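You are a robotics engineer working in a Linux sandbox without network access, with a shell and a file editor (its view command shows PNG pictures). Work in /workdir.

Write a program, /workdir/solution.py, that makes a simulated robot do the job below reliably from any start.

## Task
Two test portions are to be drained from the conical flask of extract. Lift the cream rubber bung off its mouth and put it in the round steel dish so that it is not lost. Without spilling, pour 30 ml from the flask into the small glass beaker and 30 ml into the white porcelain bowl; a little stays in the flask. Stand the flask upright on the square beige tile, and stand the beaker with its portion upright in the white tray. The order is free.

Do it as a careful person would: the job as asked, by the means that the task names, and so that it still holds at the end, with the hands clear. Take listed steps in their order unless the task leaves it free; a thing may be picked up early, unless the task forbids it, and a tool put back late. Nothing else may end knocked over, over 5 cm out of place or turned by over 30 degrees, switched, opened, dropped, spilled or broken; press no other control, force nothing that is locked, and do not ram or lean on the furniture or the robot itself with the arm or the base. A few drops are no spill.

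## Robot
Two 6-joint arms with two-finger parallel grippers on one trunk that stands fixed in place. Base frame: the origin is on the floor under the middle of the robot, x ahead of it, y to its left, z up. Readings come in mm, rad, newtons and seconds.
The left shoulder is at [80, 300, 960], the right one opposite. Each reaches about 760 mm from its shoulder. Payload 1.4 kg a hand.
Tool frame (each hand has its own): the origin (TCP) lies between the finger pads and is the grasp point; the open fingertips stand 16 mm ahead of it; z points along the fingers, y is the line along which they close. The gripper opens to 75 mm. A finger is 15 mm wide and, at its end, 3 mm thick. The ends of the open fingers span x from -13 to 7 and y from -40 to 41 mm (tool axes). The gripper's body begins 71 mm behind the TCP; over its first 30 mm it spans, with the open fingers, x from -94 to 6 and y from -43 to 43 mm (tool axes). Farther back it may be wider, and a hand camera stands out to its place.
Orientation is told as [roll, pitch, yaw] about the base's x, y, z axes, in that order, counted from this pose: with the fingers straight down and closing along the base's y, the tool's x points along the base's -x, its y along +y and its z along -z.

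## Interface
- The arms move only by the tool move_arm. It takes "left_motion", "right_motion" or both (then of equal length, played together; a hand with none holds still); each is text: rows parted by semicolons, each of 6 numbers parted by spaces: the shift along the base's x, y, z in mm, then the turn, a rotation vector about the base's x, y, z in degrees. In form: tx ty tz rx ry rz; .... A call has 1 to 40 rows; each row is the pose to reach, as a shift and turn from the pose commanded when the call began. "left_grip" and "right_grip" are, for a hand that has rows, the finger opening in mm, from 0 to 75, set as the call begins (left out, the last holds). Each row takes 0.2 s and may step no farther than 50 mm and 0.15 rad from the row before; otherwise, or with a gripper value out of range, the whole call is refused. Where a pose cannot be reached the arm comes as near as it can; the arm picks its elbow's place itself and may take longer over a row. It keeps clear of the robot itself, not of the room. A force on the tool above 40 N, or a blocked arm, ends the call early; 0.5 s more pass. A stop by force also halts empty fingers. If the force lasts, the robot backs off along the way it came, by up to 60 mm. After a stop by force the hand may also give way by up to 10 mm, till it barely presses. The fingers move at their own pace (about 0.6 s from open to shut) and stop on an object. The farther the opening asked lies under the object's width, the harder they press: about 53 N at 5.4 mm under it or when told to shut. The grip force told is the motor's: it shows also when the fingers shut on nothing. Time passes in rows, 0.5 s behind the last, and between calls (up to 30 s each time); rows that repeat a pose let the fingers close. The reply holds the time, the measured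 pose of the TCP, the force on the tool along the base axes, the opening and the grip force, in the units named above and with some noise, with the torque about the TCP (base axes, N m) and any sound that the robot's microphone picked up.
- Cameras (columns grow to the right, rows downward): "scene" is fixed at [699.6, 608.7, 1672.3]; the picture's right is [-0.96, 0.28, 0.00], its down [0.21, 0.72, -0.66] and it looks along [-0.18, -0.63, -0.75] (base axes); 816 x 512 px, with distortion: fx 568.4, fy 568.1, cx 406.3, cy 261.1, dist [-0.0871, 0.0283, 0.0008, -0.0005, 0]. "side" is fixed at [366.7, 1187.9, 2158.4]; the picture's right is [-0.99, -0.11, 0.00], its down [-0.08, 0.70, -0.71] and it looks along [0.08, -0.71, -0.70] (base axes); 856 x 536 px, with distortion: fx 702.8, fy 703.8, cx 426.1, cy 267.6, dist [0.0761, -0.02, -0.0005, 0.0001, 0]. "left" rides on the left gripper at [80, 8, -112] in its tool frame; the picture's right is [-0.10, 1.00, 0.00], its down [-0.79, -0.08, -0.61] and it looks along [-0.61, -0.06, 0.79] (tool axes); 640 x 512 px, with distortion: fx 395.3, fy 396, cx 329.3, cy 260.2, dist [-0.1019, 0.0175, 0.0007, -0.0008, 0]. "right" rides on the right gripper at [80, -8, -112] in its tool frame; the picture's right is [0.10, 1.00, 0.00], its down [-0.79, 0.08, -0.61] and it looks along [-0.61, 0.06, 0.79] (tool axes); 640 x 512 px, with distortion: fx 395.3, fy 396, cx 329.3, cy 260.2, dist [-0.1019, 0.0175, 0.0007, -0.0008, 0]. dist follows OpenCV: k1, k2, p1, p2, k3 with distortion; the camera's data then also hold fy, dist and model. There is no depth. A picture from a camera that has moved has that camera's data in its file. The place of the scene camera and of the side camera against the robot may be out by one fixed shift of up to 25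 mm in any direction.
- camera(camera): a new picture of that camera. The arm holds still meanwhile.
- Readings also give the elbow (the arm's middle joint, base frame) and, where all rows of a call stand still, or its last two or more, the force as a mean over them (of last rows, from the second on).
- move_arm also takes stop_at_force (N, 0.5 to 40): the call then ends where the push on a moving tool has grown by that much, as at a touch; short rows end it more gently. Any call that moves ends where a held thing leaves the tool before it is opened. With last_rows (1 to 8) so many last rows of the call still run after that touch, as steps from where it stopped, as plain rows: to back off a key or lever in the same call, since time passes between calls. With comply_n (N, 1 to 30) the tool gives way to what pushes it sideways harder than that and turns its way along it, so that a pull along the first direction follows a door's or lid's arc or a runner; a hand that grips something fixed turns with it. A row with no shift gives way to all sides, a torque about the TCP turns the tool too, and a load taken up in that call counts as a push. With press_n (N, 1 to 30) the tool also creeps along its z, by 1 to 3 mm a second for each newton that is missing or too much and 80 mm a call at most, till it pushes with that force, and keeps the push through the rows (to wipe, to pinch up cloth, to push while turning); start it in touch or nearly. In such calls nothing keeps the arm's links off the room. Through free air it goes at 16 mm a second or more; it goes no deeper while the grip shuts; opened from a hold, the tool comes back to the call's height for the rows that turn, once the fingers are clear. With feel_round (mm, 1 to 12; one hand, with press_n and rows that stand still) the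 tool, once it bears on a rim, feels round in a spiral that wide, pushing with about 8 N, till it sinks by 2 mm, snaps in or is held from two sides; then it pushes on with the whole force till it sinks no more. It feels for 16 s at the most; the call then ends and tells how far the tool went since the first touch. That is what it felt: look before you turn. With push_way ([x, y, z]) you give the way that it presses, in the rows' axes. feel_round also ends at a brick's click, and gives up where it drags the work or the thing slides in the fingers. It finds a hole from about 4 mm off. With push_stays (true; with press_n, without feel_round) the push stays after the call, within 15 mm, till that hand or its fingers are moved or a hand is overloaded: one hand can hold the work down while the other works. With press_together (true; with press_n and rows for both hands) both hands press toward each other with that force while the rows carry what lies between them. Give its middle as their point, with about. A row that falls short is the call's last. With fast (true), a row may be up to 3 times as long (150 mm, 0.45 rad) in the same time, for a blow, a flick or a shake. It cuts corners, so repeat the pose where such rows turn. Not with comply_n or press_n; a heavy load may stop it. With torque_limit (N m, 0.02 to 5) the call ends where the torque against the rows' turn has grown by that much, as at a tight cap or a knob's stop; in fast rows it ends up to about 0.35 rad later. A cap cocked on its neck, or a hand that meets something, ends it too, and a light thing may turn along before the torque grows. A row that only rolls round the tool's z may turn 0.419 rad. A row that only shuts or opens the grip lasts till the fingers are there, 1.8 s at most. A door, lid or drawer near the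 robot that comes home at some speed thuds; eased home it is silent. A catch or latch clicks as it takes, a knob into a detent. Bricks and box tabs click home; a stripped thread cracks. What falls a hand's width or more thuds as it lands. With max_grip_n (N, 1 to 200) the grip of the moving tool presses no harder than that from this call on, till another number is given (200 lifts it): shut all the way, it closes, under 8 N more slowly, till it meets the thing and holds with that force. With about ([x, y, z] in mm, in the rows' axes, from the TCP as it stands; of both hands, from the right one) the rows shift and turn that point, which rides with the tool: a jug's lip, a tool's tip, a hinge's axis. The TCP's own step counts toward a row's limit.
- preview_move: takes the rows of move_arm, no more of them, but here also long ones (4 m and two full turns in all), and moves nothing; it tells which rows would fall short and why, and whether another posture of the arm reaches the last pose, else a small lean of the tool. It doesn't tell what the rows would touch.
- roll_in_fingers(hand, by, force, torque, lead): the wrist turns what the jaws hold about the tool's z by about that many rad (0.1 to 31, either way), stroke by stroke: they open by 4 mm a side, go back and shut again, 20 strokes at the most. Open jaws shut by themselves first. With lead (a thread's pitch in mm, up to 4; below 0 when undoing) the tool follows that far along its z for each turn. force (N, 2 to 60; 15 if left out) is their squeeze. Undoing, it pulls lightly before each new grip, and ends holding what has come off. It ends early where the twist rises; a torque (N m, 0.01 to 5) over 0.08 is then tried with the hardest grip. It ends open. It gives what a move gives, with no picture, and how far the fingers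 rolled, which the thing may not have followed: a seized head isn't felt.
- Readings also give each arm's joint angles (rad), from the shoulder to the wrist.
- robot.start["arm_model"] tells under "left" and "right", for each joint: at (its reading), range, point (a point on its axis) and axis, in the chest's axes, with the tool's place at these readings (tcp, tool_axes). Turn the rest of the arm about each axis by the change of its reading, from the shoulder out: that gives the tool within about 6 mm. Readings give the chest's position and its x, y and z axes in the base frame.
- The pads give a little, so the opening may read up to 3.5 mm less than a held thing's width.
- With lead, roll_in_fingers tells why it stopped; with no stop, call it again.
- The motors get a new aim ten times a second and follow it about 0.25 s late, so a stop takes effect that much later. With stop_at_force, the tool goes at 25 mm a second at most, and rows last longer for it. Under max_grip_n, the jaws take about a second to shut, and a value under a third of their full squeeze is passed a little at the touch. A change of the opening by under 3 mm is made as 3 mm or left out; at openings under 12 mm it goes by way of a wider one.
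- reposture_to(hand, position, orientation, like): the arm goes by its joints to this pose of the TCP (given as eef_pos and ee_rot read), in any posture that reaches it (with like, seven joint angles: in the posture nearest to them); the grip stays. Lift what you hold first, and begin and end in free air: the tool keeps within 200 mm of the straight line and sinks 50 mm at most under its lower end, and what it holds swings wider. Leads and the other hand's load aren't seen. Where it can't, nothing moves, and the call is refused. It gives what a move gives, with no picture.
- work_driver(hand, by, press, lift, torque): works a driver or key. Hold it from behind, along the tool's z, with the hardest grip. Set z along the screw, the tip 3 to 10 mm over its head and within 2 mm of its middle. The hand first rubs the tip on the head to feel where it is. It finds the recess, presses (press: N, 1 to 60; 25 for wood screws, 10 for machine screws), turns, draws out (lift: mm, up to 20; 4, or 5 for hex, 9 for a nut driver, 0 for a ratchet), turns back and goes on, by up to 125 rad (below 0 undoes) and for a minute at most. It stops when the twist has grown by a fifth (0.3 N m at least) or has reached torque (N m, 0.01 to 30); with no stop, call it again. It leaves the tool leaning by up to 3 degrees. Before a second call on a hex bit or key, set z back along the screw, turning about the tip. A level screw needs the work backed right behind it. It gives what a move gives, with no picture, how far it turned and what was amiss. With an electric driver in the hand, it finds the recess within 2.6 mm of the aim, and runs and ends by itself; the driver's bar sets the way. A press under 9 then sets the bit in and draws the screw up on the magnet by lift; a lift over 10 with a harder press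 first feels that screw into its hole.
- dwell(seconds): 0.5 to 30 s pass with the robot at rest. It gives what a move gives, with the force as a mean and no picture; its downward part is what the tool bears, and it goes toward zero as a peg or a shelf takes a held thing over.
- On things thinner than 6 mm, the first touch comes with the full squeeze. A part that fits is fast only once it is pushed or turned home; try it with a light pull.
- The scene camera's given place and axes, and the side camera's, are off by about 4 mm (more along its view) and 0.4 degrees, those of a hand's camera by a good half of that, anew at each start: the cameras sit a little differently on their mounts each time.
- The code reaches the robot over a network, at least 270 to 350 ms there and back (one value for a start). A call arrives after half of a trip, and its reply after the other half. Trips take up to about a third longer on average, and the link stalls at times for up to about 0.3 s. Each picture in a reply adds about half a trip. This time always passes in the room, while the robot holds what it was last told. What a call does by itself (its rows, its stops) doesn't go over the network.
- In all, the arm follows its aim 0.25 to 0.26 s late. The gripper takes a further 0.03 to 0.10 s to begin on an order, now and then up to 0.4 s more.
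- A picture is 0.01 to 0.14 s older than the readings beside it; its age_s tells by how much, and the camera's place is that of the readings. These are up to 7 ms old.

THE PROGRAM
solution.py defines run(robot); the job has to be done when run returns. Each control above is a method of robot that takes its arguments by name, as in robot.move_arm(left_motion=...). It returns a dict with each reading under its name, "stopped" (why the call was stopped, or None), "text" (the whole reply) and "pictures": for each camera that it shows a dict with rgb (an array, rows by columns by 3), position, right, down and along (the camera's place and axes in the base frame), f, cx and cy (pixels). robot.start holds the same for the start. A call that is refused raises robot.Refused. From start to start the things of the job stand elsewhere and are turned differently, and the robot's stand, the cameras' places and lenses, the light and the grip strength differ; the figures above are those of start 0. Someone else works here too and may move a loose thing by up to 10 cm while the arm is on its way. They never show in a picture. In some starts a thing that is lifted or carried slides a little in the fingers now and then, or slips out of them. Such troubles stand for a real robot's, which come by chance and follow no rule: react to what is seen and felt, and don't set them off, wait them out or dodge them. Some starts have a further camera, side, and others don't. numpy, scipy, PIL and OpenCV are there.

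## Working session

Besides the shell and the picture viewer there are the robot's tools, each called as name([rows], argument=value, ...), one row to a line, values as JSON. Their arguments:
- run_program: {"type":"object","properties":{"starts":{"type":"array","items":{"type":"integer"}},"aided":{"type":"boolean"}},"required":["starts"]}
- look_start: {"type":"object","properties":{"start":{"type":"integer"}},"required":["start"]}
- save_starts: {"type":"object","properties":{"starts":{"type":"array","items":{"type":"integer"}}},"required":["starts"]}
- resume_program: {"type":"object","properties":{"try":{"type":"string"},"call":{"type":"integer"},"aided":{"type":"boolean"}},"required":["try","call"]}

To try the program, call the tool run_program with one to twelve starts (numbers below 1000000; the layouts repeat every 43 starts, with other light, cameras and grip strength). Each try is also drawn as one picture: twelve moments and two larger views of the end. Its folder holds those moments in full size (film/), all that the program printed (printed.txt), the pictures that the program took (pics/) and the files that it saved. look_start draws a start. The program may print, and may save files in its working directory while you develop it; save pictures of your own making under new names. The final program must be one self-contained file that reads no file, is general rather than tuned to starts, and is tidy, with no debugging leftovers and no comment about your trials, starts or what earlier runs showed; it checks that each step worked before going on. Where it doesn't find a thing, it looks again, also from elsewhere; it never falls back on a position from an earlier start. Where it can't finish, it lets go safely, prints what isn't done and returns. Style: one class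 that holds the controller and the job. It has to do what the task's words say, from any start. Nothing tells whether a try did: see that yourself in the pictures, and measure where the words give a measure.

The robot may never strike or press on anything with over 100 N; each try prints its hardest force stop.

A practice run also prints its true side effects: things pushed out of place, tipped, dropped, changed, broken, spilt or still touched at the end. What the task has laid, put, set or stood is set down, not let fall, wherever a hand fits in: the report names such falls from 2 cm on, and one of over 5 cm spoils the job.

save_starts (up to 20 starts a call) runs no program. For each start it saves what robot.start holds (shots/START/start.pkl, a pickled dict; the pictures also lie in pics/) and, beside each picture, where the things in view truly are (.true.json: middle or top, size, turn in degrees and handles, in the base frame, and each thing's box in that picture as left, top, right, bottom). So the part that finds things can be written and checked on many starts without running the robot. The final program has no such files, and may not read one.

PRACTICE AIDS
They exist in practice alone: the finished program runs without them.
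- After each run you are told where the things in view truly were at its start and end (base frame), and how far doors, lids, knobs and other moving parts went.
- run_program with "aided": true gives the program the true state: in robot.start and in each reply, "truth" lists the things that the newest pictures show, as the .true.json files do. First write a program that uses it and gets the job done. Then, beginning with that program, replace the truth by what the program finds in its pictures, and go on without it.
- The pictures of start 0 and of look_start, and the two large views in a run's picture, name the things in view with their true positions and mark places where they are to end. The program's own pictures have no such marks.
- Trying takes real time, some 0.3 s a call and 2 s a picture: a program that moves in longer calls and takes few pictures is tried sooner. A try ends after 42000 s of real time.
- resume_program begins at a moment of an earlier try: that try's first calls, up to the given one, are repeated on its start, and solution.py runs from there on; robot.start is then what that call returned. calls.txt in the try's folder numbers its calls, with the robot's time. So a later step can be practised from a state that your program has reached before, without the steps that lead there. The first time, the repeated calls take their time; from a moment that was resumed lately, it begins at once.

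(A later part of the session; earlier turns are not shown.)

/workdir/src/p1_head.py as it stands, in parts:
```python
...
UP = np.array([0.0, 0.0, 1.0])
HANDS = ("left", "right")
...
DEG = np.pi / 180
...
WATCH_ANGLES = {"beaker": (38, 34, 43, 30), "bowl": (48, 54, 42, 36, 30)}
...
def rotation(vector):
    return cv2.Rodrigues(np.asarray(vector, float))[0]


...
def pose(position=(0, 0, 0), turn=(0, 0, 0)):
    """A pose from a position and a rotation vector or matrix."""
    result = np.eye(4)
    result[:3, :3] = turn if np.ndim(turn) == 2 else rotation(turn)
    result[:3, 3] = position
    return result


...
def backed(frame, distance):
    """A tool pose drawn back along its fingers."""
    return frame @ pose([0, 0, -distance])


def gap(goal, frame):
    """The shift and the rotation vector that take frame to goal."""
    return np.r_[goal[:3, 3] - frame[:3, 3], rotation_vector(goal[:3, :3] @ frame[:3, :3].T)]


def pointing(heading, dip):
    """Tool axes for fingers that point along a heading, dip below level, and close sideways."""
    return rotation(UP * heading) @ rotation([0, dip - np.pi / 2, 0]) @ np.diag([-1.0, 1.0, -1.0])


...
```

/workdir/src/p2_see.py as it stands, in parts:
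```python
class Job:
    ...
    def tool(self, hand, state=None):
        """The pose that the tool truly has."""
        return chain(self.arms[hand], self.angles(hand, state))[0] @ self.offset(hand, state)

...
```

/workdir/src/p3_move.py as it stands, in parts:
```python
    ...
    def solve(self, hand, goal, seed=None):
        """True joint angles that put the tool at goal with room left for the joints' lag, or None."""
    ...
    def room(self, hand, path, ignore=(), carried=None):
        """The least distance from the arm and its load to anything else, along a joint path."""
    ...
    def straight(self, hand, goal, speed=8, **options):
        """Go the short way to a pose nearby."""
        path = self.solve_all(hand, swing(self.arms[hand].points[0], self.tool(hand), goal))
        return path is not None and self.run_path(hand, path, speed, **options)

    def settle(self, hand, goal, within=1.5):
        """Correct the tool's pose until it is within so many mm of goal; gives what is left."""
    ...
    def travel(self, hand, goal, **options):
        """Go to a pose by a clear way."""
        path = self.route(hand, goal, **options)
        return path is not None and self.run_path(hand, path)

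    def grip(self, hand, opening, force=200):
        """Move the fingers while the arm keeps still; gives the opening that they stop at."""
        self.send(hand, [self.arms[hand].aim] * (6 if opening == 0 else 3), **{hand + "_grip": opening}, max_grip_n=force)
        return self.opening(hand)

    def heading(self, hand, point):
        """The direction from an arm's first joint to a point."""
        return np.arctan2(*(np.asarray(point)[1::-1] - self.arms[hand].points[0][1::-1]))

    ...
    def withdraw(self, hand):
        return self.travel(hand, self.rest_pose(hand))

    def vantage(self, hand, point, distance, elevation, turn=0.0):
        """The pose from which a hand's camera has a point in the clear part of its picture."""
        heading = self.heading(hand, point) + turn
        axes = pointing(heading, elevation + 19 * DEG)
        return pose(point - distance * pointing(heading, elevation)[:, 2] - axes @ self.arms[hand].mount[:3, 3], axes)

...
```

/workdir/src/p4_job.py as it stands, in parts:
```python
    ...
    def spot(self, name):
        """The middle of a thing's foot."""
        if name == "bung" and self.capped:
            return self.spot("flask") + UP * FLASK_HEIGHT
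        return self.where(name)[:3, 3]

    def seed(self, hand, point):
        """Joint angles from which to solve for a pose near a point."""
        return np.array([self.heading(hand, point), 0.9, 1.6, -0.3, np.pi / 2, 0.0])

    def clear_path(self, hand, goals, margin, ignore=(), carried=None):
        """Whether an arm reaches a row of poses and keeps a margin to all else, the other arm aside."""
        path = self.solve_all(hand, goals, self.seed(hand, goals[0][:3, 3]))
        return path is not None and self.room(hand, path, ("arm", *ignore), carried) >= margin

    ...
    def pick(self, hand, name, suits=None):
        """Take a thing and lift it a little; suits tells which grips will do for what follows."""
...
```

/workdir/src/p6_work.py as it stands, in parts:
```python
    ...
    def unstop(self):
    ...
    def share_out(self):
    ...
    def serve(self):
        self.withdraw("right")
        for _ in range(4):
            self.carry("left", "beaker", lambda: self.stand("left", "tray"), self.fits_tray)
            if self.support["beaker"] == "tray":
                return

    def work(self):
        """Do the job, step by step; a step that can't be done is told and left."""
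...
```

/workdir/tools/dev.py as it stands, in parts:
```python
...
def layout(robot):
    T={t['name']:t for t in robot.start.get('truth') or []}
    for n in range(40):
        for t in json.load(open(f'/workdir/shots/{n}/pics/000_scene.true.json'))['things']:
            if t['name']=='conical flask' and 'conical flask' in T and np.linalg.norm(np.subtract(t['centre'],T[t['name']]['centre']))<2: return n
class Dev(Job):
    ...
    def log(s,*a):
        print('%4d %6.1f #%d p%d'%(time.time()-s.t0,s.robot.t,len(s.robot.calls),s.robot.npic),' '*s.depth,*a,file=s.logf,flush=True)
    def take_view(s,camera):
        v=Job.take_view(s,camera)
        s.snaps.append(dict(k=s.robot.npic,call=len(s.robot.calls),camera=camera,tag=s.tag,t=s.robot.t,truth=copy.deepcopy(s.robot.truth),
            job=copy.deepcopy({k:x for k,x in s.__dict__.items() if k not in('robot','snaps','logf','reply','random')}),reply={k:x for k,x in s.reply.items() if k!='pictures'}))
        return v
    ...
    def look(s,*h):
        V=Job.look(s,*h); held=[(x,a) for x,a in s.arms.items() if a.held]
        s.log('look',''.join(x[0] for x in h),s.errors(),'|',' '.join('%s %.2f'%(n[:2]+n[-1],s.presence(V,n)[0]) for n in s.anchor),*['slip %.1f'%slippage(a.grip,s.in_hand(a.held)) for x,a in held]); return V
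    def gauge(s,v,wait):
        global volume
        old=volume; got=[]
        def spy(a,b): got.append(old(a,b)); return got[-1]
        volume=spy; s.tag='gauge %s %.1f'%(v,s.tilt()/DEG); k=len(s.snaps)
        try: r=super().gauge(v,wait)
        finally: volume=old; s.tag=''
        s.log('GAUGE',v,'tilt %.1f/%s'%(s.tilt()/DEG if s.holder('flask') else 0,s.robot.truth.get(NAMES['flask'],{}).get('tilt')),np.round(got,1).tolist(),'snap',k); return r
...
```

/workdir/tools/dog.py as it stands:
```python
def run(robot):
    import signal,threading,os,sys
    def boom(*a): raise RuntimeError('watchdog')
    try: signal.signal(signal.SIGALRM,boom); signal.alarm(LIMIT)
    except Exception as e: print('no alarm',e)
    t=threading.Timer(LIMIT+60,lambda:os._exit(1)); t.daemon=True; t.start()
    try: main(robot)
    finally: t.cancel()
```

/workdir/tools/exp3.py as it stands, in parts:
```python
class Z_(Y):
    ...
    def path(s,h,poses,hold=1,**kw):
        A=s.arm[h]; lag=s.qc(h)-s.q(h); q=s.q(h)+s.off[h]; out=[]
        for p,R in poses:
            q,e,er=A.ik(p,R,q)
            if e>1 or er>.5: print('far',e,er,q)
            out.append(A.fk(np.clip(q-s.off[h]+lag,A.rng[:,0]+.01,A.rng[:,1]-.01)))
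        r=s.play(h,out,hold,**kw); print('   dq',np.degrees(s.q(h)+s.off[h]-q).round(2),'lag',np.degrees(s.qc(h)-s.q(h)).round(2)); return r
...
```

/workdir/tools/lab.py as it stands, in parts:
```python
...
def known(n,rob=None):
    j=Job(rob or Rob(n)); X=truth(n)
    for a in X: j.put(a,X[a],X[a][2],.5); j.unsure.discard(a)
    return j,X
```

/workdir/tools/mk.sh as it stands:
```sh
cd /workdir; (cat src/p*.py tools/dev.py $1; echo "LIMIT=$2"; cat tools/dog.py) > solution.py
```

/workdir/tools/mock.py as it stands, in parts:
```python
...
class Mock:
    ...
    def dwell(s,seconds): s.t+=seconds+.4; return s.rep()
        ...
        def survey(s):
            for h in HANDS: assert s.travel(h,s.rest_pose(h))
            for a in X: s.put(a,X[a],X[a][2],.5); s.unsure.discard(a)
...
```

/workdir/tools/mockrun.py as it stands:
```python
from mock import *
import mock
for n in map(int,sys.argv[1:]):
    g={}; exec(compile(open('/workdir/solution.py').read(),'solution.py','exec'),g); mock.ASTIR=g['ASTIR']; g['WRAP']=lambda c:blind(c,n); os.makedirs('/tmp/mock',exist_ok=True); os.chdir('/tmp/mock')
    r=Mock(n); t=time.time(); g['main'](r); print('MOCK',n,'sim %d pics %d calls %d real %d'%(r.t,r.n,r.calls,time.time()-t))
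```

```bash
cd /workdir; export OMP_NUM_THREADS=1 OPENBLAS_NUM_THREADS=1
cat > tools/x_job.py <<'EOF'
DUMP={0:'beaker',18:'beaker',5:'beaker',1:'bowl',15:'bowl',8:'bowl'}
def bowl_ways(j):
    c=j.spot('bowl')
    for hand in ('left','right'):
      for dip in (70,60,50):
        for turn in (0,-20,20,-40,40):
          for sg in (1,-1):
            h=j.heading(hand,c)+turn*DEG; Rz=rotation(UP*h); ax=Rz[:,0]*sg; A=rotation(ax*-22*DEG)@pointing(h,dip*DEG); G=pose(c+Rz[:,1]*38.5*sg+UP*27,A)
            p=G[:3,3]+UP*105; seq=[backed(G,70),G,pose(p,A)]+[pose(p,rotation(ax*a*DEG)@A) for a in (30,55,75,88)]
            if j.clear_path(hand,seq,5,['bowl']): yield hand,seq
def script(j):
    n=layout(j.robot); j.log('layout',n); d=DUMP.get(n)
    if not d: return j.work()
    j.survey(); j.unstop(); j.share_out(); j.withdraw('right'); j.log(j.portions)
    if any(j.travel('left',j.vantage('left',j.spot(d)+UP*17,x,WATCH_ANGLES[d][0]*DEG)) for x in (260,300,360)): j.look('left'); j.gauge(d,1)
    if d=='beaker':
        assert j.pick('left','beaker'); T=j.tool('left'); h=j.heading('left',T[:3,3]); p=T[:3,3]+UP*55; ax=rotation(UP*h)[:,0]
        assert j.straight('left',pose(p,T[:3,:3])); j.arms['left'].held=None
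        for a in (-35,-70,-100,-112): j.straight('left',pose(p,rotation(ax*a*DEG)@T[:3,:3]))
    else:
        j.withdraw('left'); j.serve(); j.withdraw('left')
        hand,seq=next(bowl_ways(j))
        j.grip(hand,26); assert j.travel(hand,seq[0],ignore=['bowl']); j.look(hand); hand2,seq2=next(bowl_ways(j)); seq=seq2 if hand2==hand and np.linalg.norm(gap(seq2[1],seq[1])[:3])<15 else seq
        j.straight(hand,seq[1]); j.settle(hand,seq[1]); j.grip(hand,0)
        for G in seq[2:]: j.straight(hand,G)
    j.robot.dwell(seconds=3); j.tag='dump'
    for c in j.fixed+list(HANDS): j.take_view(c)
EOF
bash tools/mk.sh tools/x_job.py 4200; cd tools; for n in 1 15 8; do timeout 250 python mockrun.py $n; tail -12 /tmp/mock/log.txt | cut -c1-150; done
```

```text
Traceback (most recent call last):
  File "solution.py", line 1725, in main
    try: script(job)
         ~~~~~~^^^^^
  File "solution.py", line 1749, in script
    hand,seq=next(bowl_ways(j))
             ~~~~^^^^^^^^^^^^^^
StopIteration

MOCK 1 sim 247 pics 120 calls 75 real 3
   3  243.6 #74 p0  carry left beaker -> None [594, 232, 939] dip 57 w 75.0
   3  247.7 #75 p0  travel left -> True [330, 285, 1023] dip 52 w 75.0 err [0.4, 0.1, 0.3] 0.1
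   3  247.7 #75 p0  Traceback (most recent call last):
  File "solution.py", line 1725, in main
    try: script(job)
         ~~~~~~^^^^^
  File "solution.py", line 1749, in script
    hand,seq=next(bowl_ways(j))
             ~~~~^^^^^^^^^^^^^^
StopIteration

   3  247.7 #75 p0  end
Traceback (most recent call last):
  File "solution.py", line 1725, in main
    try: script(job)
         ~~~~~~^^^^^
  File "solution.py", line 1749, in script
    hand,seq=next(bowl_ways(j))
             ~~~~^^^^^^^^^^^^^^
StopIteration

MOCK 15 sim 245 pics 120 calls 75 real 4
   4  241.6 #74 p0  carry left beaker -> None [555, 265, 941] dip 57 w 75.0
   4  245.5 #75 p0  travel left -> True [329, 285, 1023] dip 52 w 75.0 err [0.5, 0.2, 0.2] 0.1
   4  245.5 #75 p0  Traceback (most recent call last):
  File "solution.py", line 1725, in main
    try: script(job)
         ~~~~~~^^^^^
  File "solution.py", line 1749, in script
    hand,seq=next(bowl_ways(j))
             ~~~~^^^^^^^^^^^^^^
StopIteration

   4  245.5 #75 p0  end
Traceback (most recent call last):
  File "solution.py", line 1725, in main
    try: script(job)
         ~~~~~~^^^^^
  File "solution.py", line 1749, in script
    hand,seq=next(bowl_ways(j))
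             ~~~~^^^^^^^^^^^^^^
StopIteration

MOCK 8 sim 245 pics 120 calls 75 real 6
   6  241.6 #74 p0  carry left beaker -> None [556, 181, 941] dip 57 w 75.0
   6  245.7 #75 p0  travel left -> True [330, 285, 1023] dip 52 w 75.0 err [0.3, -0.0, 0.3] 0.0
   6  245.7 #75 p0  Traceback (most recent call last):
  File "solution.py", line 1725, in main
    try: script(job)
         ~~~~~~^^^^^
  File "solution.py", line 1749, in script
    hand,seq=next(bowl_ways(j))
             ~~~~^^^^^^^^^^^^^^
StopIteration

   6  245.7 #75 p0  end
```

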